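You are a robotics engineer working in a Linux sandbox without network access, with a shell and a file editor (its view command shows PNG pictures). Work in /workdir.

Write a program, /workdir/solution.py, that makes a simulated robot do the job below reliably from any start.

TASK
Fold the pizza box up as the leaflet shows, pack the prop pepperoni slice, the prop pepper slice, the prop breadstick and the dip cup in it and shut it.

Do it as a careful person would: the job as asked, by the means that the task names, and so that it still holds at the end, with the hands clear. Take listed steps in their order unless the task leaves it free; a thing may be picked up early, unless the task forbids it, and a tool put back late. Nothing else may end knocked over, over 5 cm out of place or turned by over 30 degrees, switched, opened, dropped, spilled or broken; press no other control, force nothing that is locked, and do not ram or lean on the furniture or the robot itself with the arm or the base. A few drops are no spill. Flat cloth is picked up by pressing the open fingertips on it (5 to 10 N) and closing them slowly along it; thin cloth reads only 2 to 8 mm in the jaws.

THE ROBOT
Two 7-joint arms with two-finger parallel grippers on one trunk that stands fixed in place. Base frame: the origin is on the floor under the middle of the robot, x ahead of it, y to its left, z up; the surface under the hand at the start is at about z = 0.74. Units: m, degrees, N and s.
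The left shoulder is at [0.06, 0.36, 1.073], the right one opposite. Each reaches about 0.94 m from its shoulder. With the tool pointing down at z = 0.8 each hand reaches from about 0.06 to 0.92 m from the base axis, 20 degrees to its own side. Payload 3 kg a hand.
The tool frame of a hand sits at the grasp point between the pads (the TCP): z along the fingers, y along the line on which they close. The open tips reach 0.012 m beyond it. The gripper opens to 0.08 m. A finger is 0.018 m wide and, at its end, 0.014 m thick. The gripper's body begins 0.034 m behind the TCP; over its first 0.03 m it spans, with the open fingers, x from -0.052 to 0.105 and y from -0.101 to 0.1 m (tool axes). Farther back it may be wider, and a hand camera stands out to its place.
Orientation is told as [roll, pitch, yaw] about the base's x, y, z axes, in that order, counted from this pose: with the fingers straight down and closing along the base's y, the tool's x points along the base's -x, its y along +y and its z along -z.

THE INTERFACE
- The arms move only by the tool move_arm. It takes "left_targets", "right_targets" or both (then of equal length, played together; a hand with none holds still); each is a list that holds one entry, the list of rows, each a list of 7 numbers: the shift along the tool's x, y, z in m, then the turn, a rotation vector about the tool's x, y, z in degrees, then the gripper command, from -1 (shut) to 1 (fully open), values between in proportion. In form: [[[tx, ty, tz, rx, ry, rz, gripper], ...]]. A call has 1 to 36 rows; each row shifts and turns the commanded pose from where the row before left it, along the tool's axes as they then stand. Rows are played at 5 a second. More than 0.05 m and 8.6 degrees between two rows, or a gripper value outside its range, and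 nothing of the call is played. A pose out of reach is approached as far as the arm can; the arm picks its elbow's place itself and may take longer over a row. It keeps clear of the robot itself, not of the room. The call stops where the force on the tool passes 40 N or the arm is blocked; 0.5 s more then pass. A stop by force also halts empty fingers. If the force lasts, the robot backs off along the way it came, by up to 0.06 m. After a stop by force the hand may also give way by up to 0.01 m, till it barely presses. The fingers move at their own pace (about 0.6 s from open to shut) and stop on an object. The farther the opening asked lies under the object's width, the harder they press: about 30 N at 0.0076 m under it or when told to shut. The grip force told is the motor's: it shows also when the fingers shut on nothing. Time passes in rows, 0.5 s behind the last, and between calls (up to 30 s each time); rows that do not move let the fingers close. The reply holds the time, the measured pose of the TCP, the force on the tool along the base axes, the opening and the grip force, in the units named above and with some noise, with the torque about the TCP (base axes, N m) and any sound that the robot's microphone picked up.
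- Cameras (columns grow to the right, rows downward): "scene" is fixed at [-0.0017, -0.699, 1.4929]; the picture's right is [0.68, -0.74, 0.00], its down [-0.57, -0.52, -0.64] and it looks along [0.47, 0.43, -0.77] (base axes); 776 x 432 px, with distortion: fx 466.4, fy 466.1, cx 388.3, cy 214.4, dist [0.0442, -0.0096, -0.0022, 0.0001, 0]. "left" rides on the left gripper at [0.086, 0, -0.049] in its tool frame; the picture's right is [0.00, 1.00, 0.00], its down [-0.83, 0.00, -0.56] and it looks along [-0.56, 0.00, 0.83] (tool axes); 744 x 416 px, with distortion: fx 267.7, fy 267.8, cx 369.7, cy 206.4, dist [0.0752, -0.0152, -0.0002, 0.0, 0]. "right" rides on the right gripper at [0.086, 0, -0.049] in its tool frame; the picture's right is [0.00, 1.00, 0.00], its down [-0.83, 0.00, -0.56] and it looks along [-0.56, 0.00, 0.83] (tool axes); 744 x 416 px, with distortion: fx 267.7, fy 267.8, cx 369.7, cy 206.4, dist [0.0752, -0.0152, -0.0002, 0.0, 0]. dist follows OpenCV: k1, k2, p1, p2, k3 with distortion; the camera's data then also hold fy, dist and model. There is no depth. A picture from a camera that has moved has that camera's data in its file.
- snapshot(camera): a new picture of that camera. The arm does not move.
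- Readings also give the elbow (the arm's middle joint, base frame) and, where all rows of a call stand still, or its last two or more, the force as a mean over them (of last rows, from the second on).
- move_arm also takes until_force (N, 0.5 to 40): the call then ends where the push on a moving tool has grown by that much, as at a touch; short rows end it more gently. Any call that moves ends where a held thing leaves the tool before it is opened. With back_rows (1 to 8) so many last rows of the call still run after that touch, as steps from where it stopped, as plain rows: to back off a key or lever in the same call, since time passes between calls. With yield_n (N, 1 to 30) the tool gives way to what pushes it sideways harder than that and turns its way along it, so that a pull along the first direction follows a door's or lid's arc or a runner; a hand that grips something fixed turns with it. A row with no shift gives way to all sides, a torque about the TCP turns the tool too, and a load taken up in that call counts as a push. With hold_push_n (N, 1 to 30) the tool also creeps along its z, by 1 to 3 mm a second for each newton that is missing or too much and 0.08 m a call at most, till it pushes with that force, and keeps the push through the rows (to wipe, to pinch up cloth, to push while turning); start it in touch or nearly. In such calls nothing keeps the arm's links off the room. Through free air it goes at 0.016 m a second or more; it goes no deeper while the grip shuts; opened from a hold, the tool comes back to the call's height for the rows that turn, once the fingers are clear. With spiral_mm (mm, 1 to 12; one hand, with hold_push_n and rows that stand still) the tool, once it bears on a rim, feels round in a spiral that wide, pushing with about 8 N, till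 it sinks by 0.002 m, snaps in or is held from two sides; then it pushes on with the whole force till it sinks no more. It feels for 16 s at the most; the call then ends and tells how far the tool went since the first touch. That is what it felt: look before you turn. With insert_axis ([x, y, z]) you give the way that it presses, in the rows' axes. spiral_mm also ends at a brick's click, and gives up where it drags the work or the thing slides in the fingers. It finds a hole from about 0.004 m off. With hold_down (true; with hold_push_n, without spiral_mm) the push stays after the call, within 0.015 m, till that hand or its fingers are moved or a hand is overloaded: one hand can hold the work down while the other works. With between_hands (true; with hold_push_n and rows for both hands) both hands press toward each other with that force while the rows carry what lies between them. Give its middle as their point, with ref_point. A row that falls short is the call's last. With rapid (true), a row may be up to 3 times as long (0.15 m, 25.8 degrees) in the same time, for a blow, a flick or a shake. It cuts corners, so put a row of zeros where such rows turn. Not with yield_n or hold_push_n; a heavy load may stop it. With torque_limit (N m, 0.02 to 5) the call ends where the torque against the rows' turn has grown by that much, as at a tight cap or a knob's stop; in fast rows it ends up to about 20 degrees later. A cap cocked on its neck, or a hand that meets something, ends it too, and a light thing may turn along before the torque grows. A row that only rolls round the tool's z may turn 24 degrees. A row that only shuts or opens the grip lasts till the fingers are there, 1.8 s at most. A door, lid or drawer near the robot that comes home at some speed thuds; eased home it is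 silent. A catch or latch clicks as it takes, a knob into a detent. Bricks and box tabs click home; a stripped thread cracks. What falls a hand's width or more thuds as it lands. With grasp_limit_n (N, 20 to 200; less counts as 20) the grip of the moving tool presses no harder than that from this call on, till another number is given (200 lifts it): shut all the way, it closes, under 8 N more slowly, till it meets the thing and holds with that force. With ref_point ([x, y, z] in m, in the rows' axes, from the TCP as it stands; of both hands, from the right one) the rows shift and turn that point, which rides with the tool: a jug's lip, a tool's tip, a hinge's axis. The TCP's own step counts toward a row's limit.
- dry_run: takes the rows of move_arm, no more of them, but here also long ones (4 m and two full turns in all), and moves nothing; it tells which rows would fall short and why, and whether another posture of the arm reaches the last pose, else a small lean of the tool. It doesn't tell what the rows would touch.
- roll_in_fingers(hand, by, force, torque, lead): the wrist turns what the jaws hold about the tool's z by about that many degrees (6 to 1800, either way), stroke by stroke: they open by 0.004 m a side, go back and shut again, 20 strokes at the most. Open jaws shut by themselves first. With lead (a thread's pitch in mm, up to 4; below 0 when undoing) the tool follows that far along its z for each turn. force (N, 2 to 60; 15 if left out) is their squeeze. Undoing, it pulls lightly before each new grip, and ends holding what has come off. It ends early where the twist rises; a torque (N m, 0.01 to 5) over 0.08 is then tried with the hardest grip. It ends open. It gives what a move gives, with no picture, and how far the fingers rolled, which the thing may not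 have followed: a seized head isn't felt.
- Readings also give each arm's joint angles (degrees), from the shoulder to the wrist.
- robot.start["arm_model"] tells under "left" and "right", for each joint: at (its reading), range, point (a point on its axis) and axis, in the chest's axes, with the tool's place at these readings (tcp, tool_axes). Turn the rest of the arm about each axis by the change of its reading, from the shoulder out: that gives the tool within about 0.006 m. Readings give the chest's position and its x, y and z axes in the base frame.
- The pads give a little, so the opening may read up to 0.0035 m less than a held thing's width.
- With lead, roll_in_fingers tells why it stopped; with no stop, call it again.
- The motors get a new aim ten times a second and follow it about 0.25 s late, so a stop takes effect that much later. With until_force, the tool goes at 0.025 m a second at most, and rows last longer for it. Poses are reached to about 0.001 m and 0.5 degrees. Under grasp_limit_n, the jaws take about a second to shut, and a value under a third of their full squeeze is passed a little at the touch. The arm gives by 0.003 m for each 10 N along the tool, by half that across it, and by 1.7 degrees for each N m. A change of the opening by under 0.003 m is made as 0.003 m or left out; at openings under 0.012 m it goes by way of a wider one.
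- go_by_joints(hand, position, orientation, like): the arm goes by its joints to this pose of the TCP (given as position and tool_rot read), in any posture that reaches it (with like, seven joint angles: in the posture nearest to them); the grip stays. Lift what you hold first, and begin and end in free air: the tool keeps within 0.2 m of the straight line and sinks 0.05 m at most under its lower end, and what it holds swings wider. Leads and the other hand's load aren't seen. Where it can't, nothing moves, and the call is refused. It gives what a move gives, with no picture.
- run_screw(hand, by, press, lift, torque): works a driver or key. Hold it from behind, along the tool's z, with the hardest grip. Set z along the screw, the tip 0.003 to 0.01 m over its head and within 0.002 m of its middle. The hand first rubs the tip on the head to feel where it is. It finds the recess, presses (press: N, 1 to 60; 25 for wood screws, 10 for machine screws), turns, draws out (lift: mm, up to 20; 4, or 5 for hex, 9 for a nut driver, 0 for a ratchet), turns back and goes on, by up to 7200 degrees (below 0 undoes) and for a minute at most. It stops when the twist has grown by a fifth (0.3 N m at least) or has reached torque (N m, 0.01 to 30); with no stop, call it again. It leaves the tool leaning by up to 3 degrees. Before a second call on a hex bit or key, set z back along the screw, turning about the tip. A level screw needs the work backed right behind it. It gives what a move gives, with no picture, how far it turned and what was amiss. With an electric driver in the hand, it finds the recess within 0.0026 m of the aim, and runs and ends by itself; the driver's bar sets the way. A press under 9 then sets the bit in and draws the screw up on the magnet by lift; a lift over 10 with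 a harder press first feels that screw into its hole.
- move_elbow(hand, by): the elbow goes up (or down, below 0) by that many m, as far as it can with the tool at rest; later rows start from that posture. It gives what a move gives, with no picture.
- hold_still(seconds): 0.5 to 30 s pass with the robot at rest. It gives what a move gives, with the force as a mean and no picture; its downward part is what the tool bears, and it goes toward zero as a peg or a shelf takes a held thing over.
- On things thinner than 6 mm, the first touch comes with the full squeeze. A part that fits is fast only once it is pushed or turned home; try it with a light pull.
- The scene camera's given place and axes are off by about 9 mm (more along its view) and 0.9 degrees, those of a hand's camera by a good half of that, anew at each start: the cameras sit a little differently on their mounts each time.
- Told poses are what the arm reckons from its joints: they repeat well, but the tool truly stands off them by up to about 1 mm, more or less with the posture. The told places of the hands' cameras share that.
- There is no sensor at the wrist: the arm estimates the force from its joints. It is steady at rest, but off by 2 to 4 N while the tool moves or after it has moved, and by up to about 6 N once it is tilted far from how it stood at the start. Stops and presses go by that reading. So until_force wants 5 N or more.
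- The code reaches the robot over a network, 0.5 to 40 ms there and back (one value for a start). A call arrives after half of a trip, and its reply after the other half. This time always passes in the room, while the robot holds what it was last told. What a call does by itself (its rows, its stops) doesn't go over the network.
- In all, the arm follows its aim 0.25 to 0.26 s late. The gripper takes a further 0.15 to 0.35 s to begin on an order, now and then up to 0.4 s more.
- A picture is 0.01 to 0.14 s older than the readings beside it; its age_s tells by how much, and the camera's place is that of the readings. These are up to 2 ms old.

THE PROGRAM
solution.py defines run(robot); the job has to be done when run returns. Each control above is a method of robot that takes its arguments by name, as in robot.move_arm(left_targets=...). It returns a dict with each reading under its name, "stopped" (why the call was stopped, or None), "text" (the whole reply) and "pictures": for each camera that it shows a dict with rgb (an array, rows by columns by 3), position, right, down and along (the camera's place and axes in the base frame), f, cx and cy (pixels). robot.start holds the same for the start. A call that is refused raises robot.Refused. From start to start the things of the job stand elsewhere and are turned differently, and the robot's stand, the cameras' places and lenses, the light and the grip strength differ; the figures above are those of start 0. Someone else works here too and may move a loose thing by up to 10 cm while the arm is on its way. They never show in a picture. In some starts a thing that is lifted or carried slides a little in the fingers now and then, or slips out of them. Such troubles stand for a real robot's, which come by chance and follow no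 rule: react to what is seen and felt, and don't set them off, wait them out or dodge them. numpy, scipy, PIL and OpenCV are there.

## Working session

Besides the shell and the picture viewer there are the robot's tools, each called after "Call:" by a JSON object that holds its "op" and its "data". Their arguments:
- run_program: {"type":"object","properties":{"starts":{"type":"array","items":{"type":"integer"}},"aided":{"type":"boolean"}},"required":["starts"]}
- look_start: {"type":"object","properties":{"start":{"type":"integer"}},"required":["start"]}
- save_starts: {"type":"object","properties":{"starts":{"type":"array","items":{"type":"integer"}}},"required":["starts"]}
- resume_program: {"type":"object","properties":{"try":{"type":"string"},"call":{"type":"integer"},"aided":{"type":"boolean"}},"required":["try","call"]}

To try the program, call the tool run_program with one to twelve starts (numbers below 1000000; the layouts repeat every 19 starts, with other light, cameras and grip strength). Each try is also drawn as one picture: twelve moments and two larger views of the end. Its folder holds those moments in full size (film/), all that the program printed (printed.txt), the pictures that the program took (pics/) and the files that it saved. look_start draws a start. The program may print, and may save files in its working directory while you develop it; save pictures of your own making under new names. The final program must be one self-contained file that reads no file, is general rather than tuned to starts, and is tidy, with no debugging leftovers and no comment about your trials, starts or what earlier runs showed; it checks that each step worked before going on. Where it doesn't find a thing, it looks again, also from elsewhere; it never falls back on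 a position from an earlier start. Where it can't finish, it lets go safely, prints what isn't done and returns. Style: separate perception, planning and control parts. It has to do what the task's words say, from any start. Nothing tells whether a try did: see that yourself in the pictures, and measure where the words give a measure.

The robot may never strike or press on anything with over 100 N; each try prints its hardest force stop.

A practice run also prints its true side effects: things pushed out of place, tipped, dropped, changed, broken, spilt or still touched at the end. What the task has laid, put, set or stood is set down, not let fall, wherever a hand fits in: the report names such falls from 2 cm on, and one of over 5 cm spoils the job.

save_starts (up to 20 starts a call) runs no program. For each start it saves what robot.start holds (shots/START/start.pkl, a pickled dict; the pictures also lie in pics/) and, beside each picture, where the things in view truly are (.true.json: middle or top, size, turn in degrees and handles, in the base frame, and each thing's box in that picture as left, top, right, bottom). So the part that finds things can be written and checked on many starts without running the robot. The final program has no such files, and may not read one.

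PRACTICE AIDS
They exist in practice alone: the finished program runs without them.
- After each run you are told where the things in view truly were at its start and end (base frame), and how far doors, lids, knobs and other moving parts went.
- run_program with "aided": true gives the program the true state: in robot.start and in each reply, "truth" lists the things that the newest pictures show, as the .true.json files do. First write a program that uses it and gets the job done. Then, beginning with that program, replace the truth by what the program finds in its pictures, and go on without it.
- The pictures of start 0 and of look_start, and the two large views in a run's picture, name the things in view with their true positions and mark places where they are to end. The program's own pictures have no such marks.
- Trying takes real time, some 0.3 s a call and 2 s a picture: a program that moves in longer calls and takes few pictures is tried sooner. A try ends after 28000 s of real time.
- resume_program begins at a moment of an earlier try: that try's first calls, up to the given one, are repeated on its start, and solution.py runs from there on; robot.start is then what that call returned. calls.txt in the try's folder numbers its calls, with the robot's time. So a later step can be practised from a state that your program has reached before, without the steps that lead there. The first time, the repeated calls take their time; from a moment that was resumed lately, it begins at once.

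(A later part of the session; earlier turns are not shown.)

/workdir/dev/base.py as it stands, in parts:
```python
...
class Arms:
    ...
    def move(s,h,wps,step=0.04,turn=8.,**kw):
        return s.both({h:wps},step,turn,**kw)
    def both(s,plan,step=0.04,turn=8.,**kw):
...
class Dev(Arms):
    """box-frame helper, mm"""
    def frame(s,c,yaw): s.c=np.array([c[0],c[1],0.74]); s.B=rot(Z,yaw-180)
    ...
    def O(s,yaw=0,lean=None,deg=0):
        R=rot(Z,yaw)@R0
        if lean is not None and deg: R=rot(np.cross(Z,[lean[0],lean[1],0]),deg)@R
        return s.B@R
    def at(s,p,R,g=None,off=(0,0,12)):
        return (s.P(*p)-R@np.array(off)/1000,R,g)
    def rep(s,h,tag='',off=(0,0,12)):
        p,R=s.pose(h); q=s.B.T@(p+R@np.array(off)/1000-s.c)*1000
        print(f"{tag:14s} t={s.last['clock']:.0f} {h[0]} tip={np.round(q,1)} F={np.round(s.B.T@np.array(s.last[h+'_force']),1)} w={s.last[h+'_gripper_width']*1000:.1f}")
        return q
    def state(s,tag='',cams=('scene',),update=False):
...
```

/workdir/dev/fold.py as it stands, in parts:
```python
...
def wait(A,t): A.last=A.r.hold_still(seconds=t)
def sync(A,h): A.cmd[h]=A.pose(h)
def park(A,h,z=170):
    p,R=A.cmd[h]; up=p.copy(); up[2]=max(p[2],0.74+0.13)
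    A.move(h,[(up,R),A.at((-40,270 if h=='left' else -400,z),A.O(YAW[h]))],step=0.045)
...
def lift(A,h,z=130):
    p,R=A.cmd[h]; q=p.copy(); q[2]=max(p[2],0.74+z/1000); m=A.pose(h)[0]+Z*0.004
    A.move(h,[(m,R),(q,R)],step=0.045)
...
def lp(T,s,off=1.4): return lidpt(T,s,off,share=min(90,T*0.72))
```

Call:
{"op": "resume_program", "data": {"try": "057_start4", "call": 328, "aided": true}}

```text
start 4: the program ran to its end; ended at 595 s after 44 calls; force stops 2, the hardest at 46 N; side effects: pizza lid is still touched; picture: runs/058_start4/film.png
truly, at the start (base frame, m): pizza box middle [0.577, -0.093, 0.741], turned 178.0 degrees; prop pepperoni slice middle [0.571, 0.389, 0.751], turned 32.0 degrees; pizza box inside top [0.577, -0.095, 0.743], turned 178.0 degrees; prop pepper slice middle [0.692, 0.187, 0.751], turned -151.0 degrees; prop breadstick middle [0.502, 0.203, 0.751], turned -101.0 degrees; dip cup middle [0.365, 0.243, 0.753], turned 131.0 degrees; pizza box right side middle [0.46, -0.09, 0.741], turned to 0.0 degrees (shut 90.0, open 0.0); pizza box right back ear middle [0.457, -0.211, 0.741], turned to 0.0 degrees (shut 90.0, open 0.0); pizza box back wall middle [0.574, -0.215, 0.741], turned to -0.0 degrees (shut 90.0, open 0.0); pizza box right front ear middle [0.463, 0.033, 0.741], turned to -0.0 degrees (shut 90.0, open 0.0); pizza box front wall middle [0.58, 0.029, 0.741], turned to -0.0 degrees (shut 90.0, open 0.0); pizza box right lid wing middle [0.463, -0.333, 0.741], turned to 0.0 degrees (shut 90.0, open 0.0); pizza box left side middle [0.694, -0.096, 0.741], turned to 0.0 degrees (shut 90.0, open 0.0); pizza box lid middle [0.57, -0.332, 0.741], turned to 0.0 degrees (shut 90.0, open 0.0); pizza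 box left back ear middle [0.691, -0.218, 0.741], turned to 0.0 degrees (shut 90.0, open 0.0); pizza box wall top middle [0.581, 0.058, 0.741], turned to -0.0 degrees (shut 90.0, open 0.0)
truly, at the end (base frame, m): pizza box middle [0.493, 0.042, 0.741], turned -178.0 degrees; prop pepper slice middle [0.692, 0.187, 0.751], turned -151.0 degrees; prop breadstick middle [0.502, 0.19, 0.751], turned -100.0 degrees; dip cup middle [0.365, 0.243, 0.753], turned 131.0 degrees; pizza box lid flap middle [0.491, 0.104, 0.909], turned to 19.7 degrees (shut 90.0, open 0.0); pizza box lid middle [0.494, 0.011, 0.848], turned to 60.6 degrees (shut 90.0, open 0.0); pizza box wall top middle [0.49, 0.136, 0.792], turned to 91.8 degrees (shut 90.0, open 0.0); pizza box front wall middle [0.49, 0.139, 0.767], turned to 89.4 degrees (shut 90.0, open 0.0); pizza box inner wall middle [0.49, 0.132, 0.767], turned to 87.4 degrees (shut 90.0, open 0.0); pizza box left lid wing middle [0.578, 0.029, 0.834], turned to 95.9 degrees (shut 90.0, open 0.0); pizza box right lid wing middle [0.409, 0.024, 0.834], turned to 98.8 degrees (shut 90.0, open 0.0); pizza box right side middle [0.401, 0.04, 0.767], turned to 89.4 degrees (shut 90.0, open 0.0); pizza box back wall middle [0.496, -0.058, 0.767], turned to 82.2 degrees (shut 90.0, open 0.0); leaflet middle [0.891, -0.099, 0.873], turned -89.0 degrees
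truly, parts that move: pizza box right side turns from 90 (shut) to 0 (open) degrees: 0 at the start, 0 to 89.4 on the way, 89.4 at the end; pizza box right back ear turns from 90 (shut) to 0 (open) degrees: 0 at the start, 0 to 90 on the way, 89.9 at the end; pizza box back wall turns from 90 (shut) to 0 (open) degrees: -0 at the start, -0 to 90.5 on the way, 82.2 at the end; pizza box right front ear turns from 90 (shut) to 0 (open) degrees: -0 at the start, -0 to -0 on the way, -0 at the end; pizza box front wall turns from 90 (shut) to 0 (open) degrees: -0 at the start, -0 to 90.2 on the way, 89.4 at the end; pizza box right lid wing turns from 90 (shut) to 0 (open) degrees: 0 at the start, 0 to 98.9 on the way, 98.8 at the end; pizza box left side turns from 90 (shut) to 0 (open) degrees: 0 at the start, 0 to 89.4 on the way, 89.4 at the end; pizza box lid turns from 90 (shut) to 0 (open) degrees: 0 at the start, 0 to 89.6 on the way, 60.6 at the end
   [] Back=40 Front=90 Inner=94 FarBE=90 FarW=96 FarS=89 Lid=11 Flap=80 NearW=99 NearS=89 Top=86
   [130] Back=90 Lid=40 | moved -1.0 -1.2 -0.2
   [158] Lid=69 | moved -1.1 -1.4 -0.3
               t=554 r tip=[ 1.3 13.5 99.1] F=[-1.3 -1.   2.3] w=60.5
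   [tuck] Flap=93 NearBE=90 | moved -1.3 -5.0 -0.2
               t=557 l tip=[ 0.9 86.3 83.8] F=[-0.8  1.   0.5] w=60.2
   [161] Lid=73 | moved -1.5 -6.7 -0.1
               t=558 r tip=[ 1.3 15.7 92.7] F=[-1.3 -1.6  1.3] w=60.5
   [164] Lid=76 Flap=90 | moved -1.3 -8.2 -0.0
               t=560 r tip=[ 1.7 17.7 86.7] F=[-0.9 -1.   1. ] w=60.5
   [167]  | moved -0.4 -6.7 -0.1
               t=560 r tip=[ 2.6 19.5 86. ] F=[-3.8 -5.8 13.2] w=60.5
   [170] Inner=90 Top=89 | moved 0.8 -4.9 0.1
               t=562 r tip=[ 3.9 21.4 85.5] F=[-3.2 -6.9 24.5] w=60.3
   [out]  | moved 0.9 -4.8 0.1
   !! ['right'] stopped in row 4 (right hand): the force on the tool passed its limit at 42 N (the readings are from after the stop); the commanded pose is now the measured one
   [175] Flap=80 Top=92 | moved 2.2 -3.4 0.1
               t=564 r tip=[ 5.  23.1 83.6] F=[-0.4  0.1  0.2] w=60.3
   !! ['right'] stopped in row 9 (right hand): the force on the tool passed its limit at 46 N (the readings are from after the stop); the commanded pose is now the measured one
   [179] Back=88 Lid=80 Flap=74 | moved 2.6 -1.9 0.3
               t=567 r tip=[ 3.9 22.4 80. ] F=[-0.4  0.5  1.4] w=60.5
   [182] Lid=90 Flap=-1 | moved 0.6 -5.4 0.5
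               t=570 r tip=[ 1.9 21.6 55.2] F=[ 1.  -2.8 15.3] w=60.3
   [rest] Back=82 Inner=87 Lid=61 Flap=20 | moved -1.0 -2.9 -0.0
   [rest]  | moved 0.0 0.0 -0.0
```

```bash
cd /workdir
cat > dev/e10.py <<'E'
def run(robot):
    A=Dev(robot); A.state(); A.grip['left']=-1
    h='right'
    def K(v,z,ln,off=-9): return A.at((0,v,z),A.O(90,(0,-1),ln),0.5,off=(off,0,10.5))
    def Lq(v,z,ln=45): return A.at((0,v,z),A.O(-90,(0,1),ln),0.5,off=(-8,0,10.5))
    A.move('left',[(None,None,-0.3),(None,None),(None,None),A.at((0,93,100),A.O(0)),Lq(120,90),Lq(108,48),Lq(99.5,46)])
    RT=lambda T,s=45:K(*lp(T,s),min(50,max(5,175-T)),-7)
    A.move(h,[RT(T,s) for T,s in ((50,150),(70,140),(90,120),(100,100),(110,80),(120,60),(130,45))],step=0.015); A.state('130',update=False)
    A.move(h,[RT(T) for T in (140,146,152,158,161)],step=0.003); A.state(f'161',update=False); A.rep(h)
    A.move('left',[Lq(112,52),Lq(112,90),Lq(78,90)],step=0.008); A.state('tuck',update=False); A.rep('left'); A.rep(h)
    for T,v,z in ((164,79,80),(167,80,71),(170,82,69),(173,85,69)):
        A.both({h:[RT(T)],'left':[Lq(v,z)]},step=0.005); A.state(f'{T}',update=False); A.rep(h)
    A.move('left',[Lq(115,75),Lq(170,75)]); A.state('out',update=False)
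    for T in (178,184,190):
        A.move(h,[RT(T)],step=0.002); A.state(f'{T}',update=False); A.rep(h)
        if A.last['stopped']: return
    wait(A,10)
    A.move(h,[RT(178),RT(170),K(-60,200,0)],step=0.01); A.state('rest'); wait(A,10); A.state('rest'); wait(A,0.5)
E
cat dev/base.py dev/fold.py dev/e10.py > solution.py
```

```text
(no output)
```

Call:
{"op": "resume_program", "data": {"try": "057_start4", "call": 328, "aided": true}}

```text
start 4: the program ran to its end; ended at 590 s after 44 calls; force stops 0; side effects: none; picture: runs/059_start4/film.png
truly, at the start (base frame, m): pizza box middle [0.577, -0.093, 0.741], turned 178.0 degrees; prop pepperoni slice middle [0.571, 0.389, 0.751], turned 32.0 degrees; pizza box inside top [0.577, -0.095, 0.743], turned 178.0 degrees; prop pepper slice middle [0.692, 0.187, 0.751], turned -151.0 degrees; prop breadstick middle [0.502, 0.203, 0.751], turned -101.0 degrees; dip cup middle [0.365, 0.243, 0.753], turned 131.0 degrees; pizza box right side middle [0.46, -0.09, 0.741], turned to 0.0 degrees (shut 90.0, open 0.0); pizza box right back ear middle [0.457, -0.211, 0.741], turned to 0.0 degrees (shut 90.0, open 0.0); pizza box back wall middle [0.574, -0.215, 0.741], turned to -0.0 degrees (shut 90.0, open 0.0); pizza box right front ear middle [0.463, 0.033, 0.741], turned to -0.0 degrees (shut 90.0, open 0.0); pizza box front wall middle [0.58, 0.029, 0.741], turned to -0.0 degrees (shut 90.0, open 0.0); pizza box right lid wing middle [0.463, -0.333, 0.741], turned to 0.0 degrees (shut 90.0, open 0.0); pizza box left side middle [0.694, -0.096, 0.741], turned to 0.0 degrees (shut 90.0, open 0.0); pizza box lid middle [0.57, -0.332, 0.741], turned to 0.0 degrees (shut 90.0, open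 0.0); pizza box left back ear middle [0.691, -0.218, 0.741], turned to 0.0 degrees (shut 90.0, open 0.0); pizza box wall top middle [0.581, 0.058, 0.741], turned to -0.0 degrees (shut 90.0, open 0.0)
truly, at the end (base frame, m): pizza box middle [0.494, 0.042, 0.741], turned -179.0 degrees; prop pepperoni slice middle [0.571, 0.389, 0.751], turned 32.0 degrees; prop pepper slice middle [0.692, 0.187, 0.751], turned -151.0 degrees; prop breadstick middle [0.502, 0.19, 0.751], turned -100.0 degrees; dip cup middle [0.365, 0.243, 0.753], turned 131.0 degrees; pizza box wall top middle [0.492, 0.135, 0.793], turned to 85.4 degrees (shut 90.0, open 0.0); pizza box front wall middle [0.492, 0.138, 0.767], turned to 89.5 degrees (shut 90.0, open 0.0); pizza box inner wall middle [0.492, 0.131, 0.768], turned to 93.7 degrees (shut 90.0, open 0.0); pizza box lid flap middle [0.492, 0.127, 0.765], turned to 86.3 degrees (shut 90.0, open 0.0); pizza box lid middle [0.495, 0.035, 0.789], turned to 93.6 degrees (shut 90.0, open 0.0); pizza box back wall middle [0.497, -0.056, 0.767], turned to 88.4 degrees (shut 90.0, open 0.0); pizza box right lid wing middle [0.411, 0.036, 0.769], turned to 98.8 degrees (shut 90.0, open 0.0); pizza box left lid wing middle [0.579, 0.04, 0.769], turned to 96.0 degrees (shut 90.0, open 0.0); pizza box right side middle [0.403, 0.039, 0.767], turned to 89.5 degrees (shut 90.0, open 0.0); pizza box left side middle [0.586, 0.044, 0.767], turned to 89.5 degrees (shut 90.0, open 0.0); leaflet middle [0.891, -0.099, 0.873], turned -89.0 degrees
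truly, parts that move: pizza box right side turns from 90 (shut) to 0 (open) degrees: 0 at the start, 0 to 89.5 on the way, 89.5 at the end; pizza box right back ear turns from 90 (shut) to 0 (open) degrees: 0 at the start, 0 to 90 on the way, 89.5 at the end; pizza box back wall turns from 90 (shut) to 0 (open) degrees: -0 at the start, -0 to 90.5 on the way, 88.4 at the end; pizza box right front ear turns from 90 (shut) to 0 (open) degrees: -0 at the start, -0 to -0 on the way, -0 at the end; pizza box front wall turns from 90 (shut) to 0 (open) degrees: -0 at the start, -0 to 89.5 on the way, 89.5 at the end; pizza box right lid wing turns from 90 (shut) to 0 (open) degrees: 0 at the start, 0 to 98.9 on the way, 98.8 at the end; pizza box left side turns from 90 (shut) to 0 (open) degrees: 0 at the start, 0 to 89.5 on the way, 89.5 at the end; pizza box lid turns from 90 (shut) to 0 (open) degrees: 0 at the start, 0 to 93.6 on the way, 93.6 at the end
   [] Back=40 Front=90 Inner=94 FarBE=90 FarW=96 FarS=89 Lid=11 Flap=80 NearW=99 NearS=89 Top=86
   [130] Back=90 Lid=41 | moved 0.0 -0.7 -0.0
   [161] Lid=72 | moved -0.1 -0.8 -0.0
               t=552 r tip=[  1.6 -61.   65.8] F=[ 0.2 -0.4  2.6] w=60.3
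   [tuck] Back=88 Lid=76 Flap=102 NearBE=90 | moved -0.1 -3.2 -0.2
               t=556 l tip=[ 0.7 83.2 83.9] F=[-2.3  2.4  0.3] w=60.2
               t=556 r tip=[  1.5 -62.4  65.8] F=[ 0.1 -2.8  2.7] w=60.5
   [164] Lid=77 | moved 0.1 -3.7 -0.3
               t=557 r tip=[  1.7 -61.8  64.5] F=[-1.5 -2.5  1.7] w=60.3
   [167] Lid=80 | moved 0.1 -4.0 -0.4
               t=558 r tip=[  1.9 -60.8  62.7] F=[-0.9 -2.5  1.6] w=60.3
   [170] Lid=82 Flap=100 | moved 0.1 -4.1 -0.4
               t=559 r tip=[  1.7 -59.9  60.8] F=[-1.1 -2.4  3. ] w=60.5
   [173] Lid=85 Flap=93 | moved 0.1 -4.1 -0.4
               t=560 r tip=[  1.5 -58.9  57.7] F=[ 0.2 -1.2  3.3] w=60.2
   [out]  | moved 0.1 -3.4 -0.3
   [178] Lid=91 Flap=89 | moved 0.1 -3.2 -0.4
               t=562 r tip=[  1.2 -58.2  54.2] F=[-1.2  0.2  4.9] w=60.5
   [184] Lid=93 | moved 0.1 -3.4 -0.3
               t=563 r tip=[  1.2 -58.1  52.8] F=[-1.6  0.4 10.3] w=60.3
   [190]  | moved 0.1 -3.4 -0.3
               t=564 r tip=[  1.2 -58.1  52.6] F=[-5.  -1.4 22.4] w=60.3
   [rest]  | moved 0.8 -3.4 -0.0
   [rest]  | moved 0.0 0.0 0.0
```

```bash
cd /workdir
cat > dev/e11.py <<'E'
def run(robot):
    A=Dev(robot); A.state(cams=('scene','left','right')); h='right'
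    park(A,'left')
    g=(0,-60,2.8); R=A.O(90)
    A.move(h,[A.at((0,-60,130),R,1),A.at((0,-60,12),R)],step=0.045); sync(A,h)
    A.move(h,[A.at((0,-60,5),R),A.at((0,-60,2.5),R),A.at((0,-60,0),R)],step=0.003); A.rep(h); A.state('pressed')
    c0=A.c.copy(); y0=np.degrees(np.arctan2(A.B[1,0],A.B[0,0]))+180
    for f,st,hp in ((0.2,0.003,0),(0.4,0.008,0),(0.6,0.003,5),(0.8,0.008,5),(1,0.016,5)):
        A.frame(c0+(np.array([0.52,-0.16,0.74])-c0)*f,y0+(180-y0)*f)
        p,R,_=A.at((0,-60,0),A.O(90))
        if hp: p[2]=A.cmd[h][0][2]
        A.move(h,[(p,R)],step=st,turn=st*330,**({'hold_push_n':hp} if hp else {})); A.rep(h); A.state(f'{f}',update=False)
    lift(A,h); A.state('end'); wait(A,0.5)
E
cat dev/base.py dev/fold.py dev/e11.py > solution.py
```

```text
(no output)
```

Call:
{"op": "run_program", "data": {"starts": [3], "aided": true}}

```text
start 3: the program ran to its end; ended at 18 s after 27 calls; force stops 0; side effects: none; picture: runs/060_start3/film.png
truly, at the start (base frame, m): pizza box middle [0.643, -0.117, 0.741], turned 150.0 degrees; prop pepperoni slice middle [0.478, 0.217, 0.751], turned 111.0 degrees; pizza box inside top [0.643, -0.119, 0.743], turned 150.0 degrees; prop pepper slice middle [0.646, 0.308, 0.751], turned 128.0 degrees; prop breadstick middle [0.779, 0.35, 0.751], turned -109.0 degrees; dip cup middle [0.541, 0.36, 0.753], turned -30.0 degrees; pizza box right back ear middle [0.481, -0.164, 0.741], turned to 0.0 degrees (shut 90.0, open 0.0); pizza box right side middle [0.542, -0.058, 0.741], turned to 0.0 degrees (shut 90.0, open 0.0); pizza box back wall middle [0.582, -0.223, 0.741], turned to -0.0 degrees (shut 90.0, open 0.0); pizza box right lid wing middle [0.429, -0.273, 0.741], turned to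 0.0 degrees (shut 90.0, open 0.0); pizza box lid middle [0.523, -0.324, 0.741], turned to 0.0 degrees (shut 90.0, open 0.0); pizza box right front ear middle [0.604, 0.048, 0.741], turned to -0.0 degrees (shut 90.0, open 0.0); pizza box left back ear middle [0.683, -0.281, 0.741], turned to 0.0 degrees (shut 90.0, open 0.0); pizza box left side middle [0.745, -0.176, 0.741], turned to 0.0 degrees (shut 90.0, open 0.0); pizza box front wall middle [0.705, -0.011, 0.741], turned to -0.0 degrees (shut 90.0, open 0.0); pizza box left lid wing middle [0.614, -0.381, 0.741], turned to 0.0 degrees (shut 90.0, open 0.0)
truly, at the end (base frame, m): pizza box middle [0.586, -0.148, 0.741], turned 157.0 degrees; prop pepperoni slice middle [0.478, 0.217, 0.751], turned 111.0 degrees; pizza box inside top [0.585, -0.149, 0.743], turned 157.0 degrees; prop pepper slice middle [0.646, 0.308, 0.751], turned 128.0 degrees; dip cup middle [0.541, 0.36, 0.753], turned -30.0 degrees; pizza box back wall middle [0.537, -0.26, 0.741], turned to -0.0 degrees (shut 90.0, open 0.0); pizza box right back ear middle [0.43, -0.213, 0.742], turned to 0.1 degrees (shut 90.0, open 0.0); pizza box right side middle [0.478, -0.101, 0.742], turned to 0.1 degrees (shut 90.0, open 0.0); pizza box lid middle [0.491, -0.367, 0.741], turned to 0.0 degrees (shut 90.0, open 0.0); pizza box left back ear middle [0.645, -0.306, 0.742], turned to 0.2 degrees (shut 90.0, open 0.0); pizza box right lid wing middle [0.391, -0.328, 0.742], turned to 0.1 degrees (shut 90.0, open 0.0); pizza box left side middle [0.693, -0.194, 0.742], turned to 0.1 degrees (shut 90.0, open 0.0); pizza box inner wall middle [0.657, 0.017, 0.742], turned to 0.0 degrees (shut 90.0, open 0.0); pizza box left lid wing middle [0.587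, -0.413, 0.742], turned to 0.0 degrees (shut 90.0, open 0.0); pizza box front wall middle [0.634, -0.035, 0.742], turned to 0.0 degrees (shut 90.0, open 0.0); pizza box wall top middle [0.646, -0.009, 0.742], turned to 0.0 degrees (shut 90.0, open 0.0)
truly, parts that move: pizza box right back ear turns from 90 (shut) to 0 (open) degrees: 0 at the start, 0 to 0.1 on the way, 0.1 at the end; pizza box right side turns from 90 (shut) to 0 (open) degrees: 0 at the start, 0 to 0.1 on the way, 0.1 at the end; pizza box back wall turns from 90 (shut) to 0 (open) degrees: -0 at the start, -0 to -0 on the way, -0 at the end; pizza box right lid wing turns from 90 (shut) to 0 (open) degrees: 0 at the start, 0 to 0.1 on the way, 0.1 at the end; pizza box lid turns from 90 (shut) to 0 (open) degrees: 0 at the start, 0 to 0 on the way, 0 at the end; pizza box right front ear turns from 90 (shut) to 0 (open) degrees: -0 at the start, -0 to -0 on the way, 0 at the end; pizza box left back ear turns from 90 (shut) to 0 (open) degrees: 0 at the start, 0 to 0.2 on the way, 0.2 at the end; pizza box left side turns from 90 (shut) to 0 (open) degrees: 0 at the start, 0 to 0.1 on the way, 0.1 at the end
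   [] 
               t=8 r tip=[ -0.7 -61.    2.9] F=[-0.9 -0.3  7.9] w=80.0
   [pressed]  | moved 0.3 0.2 -0.0
               t=10 r tip=[  0.  -59.5   3. ] F=[0.8 2.6 4.2] w=80.0
   [0.2]  | moved 10.7 5.8 -4.5
               t=12 r tip=[  0.1 -59.6   2.9] F=[4.8 3.1 5.5] w=79.8
   [0.4]  | moved 23.9 10.7 -9.5
               t=14 r tip=[  0.2 -60.4   3. ] F=[2.9 4.2 3.9] w=79.8
   [0.6]  | moved 35.8 12.0 -13.7
               t=15 r tip=[ -0.7 -60.1   3.1] F=[2.7 5.6 4.6] w=79.8
   [0.8]  | moved 50.3 13.7 -18.4
               t=16 r tip=[  0.1 -59.9   3. ] F=[2.2 3.7 5.6] w=80.0
   [1]  | moved 66.1 12.6 -23.5
   [end]  | moved 65.8 12.4 -23.5
```

```bash
cd /workdir; ls; ls dev
```

```text
dev
pics
runs
shots
solution.py
start0
v
base.py
e1.py
e10.py
e11.py
e2.py
e3.py
e4.py
e5.py
e6.py
e7.py
e8.py
e9.py
e_sides.py
fold.py
geo.py
lay.py
mos.py
show.py
tab.py
tools.py
```

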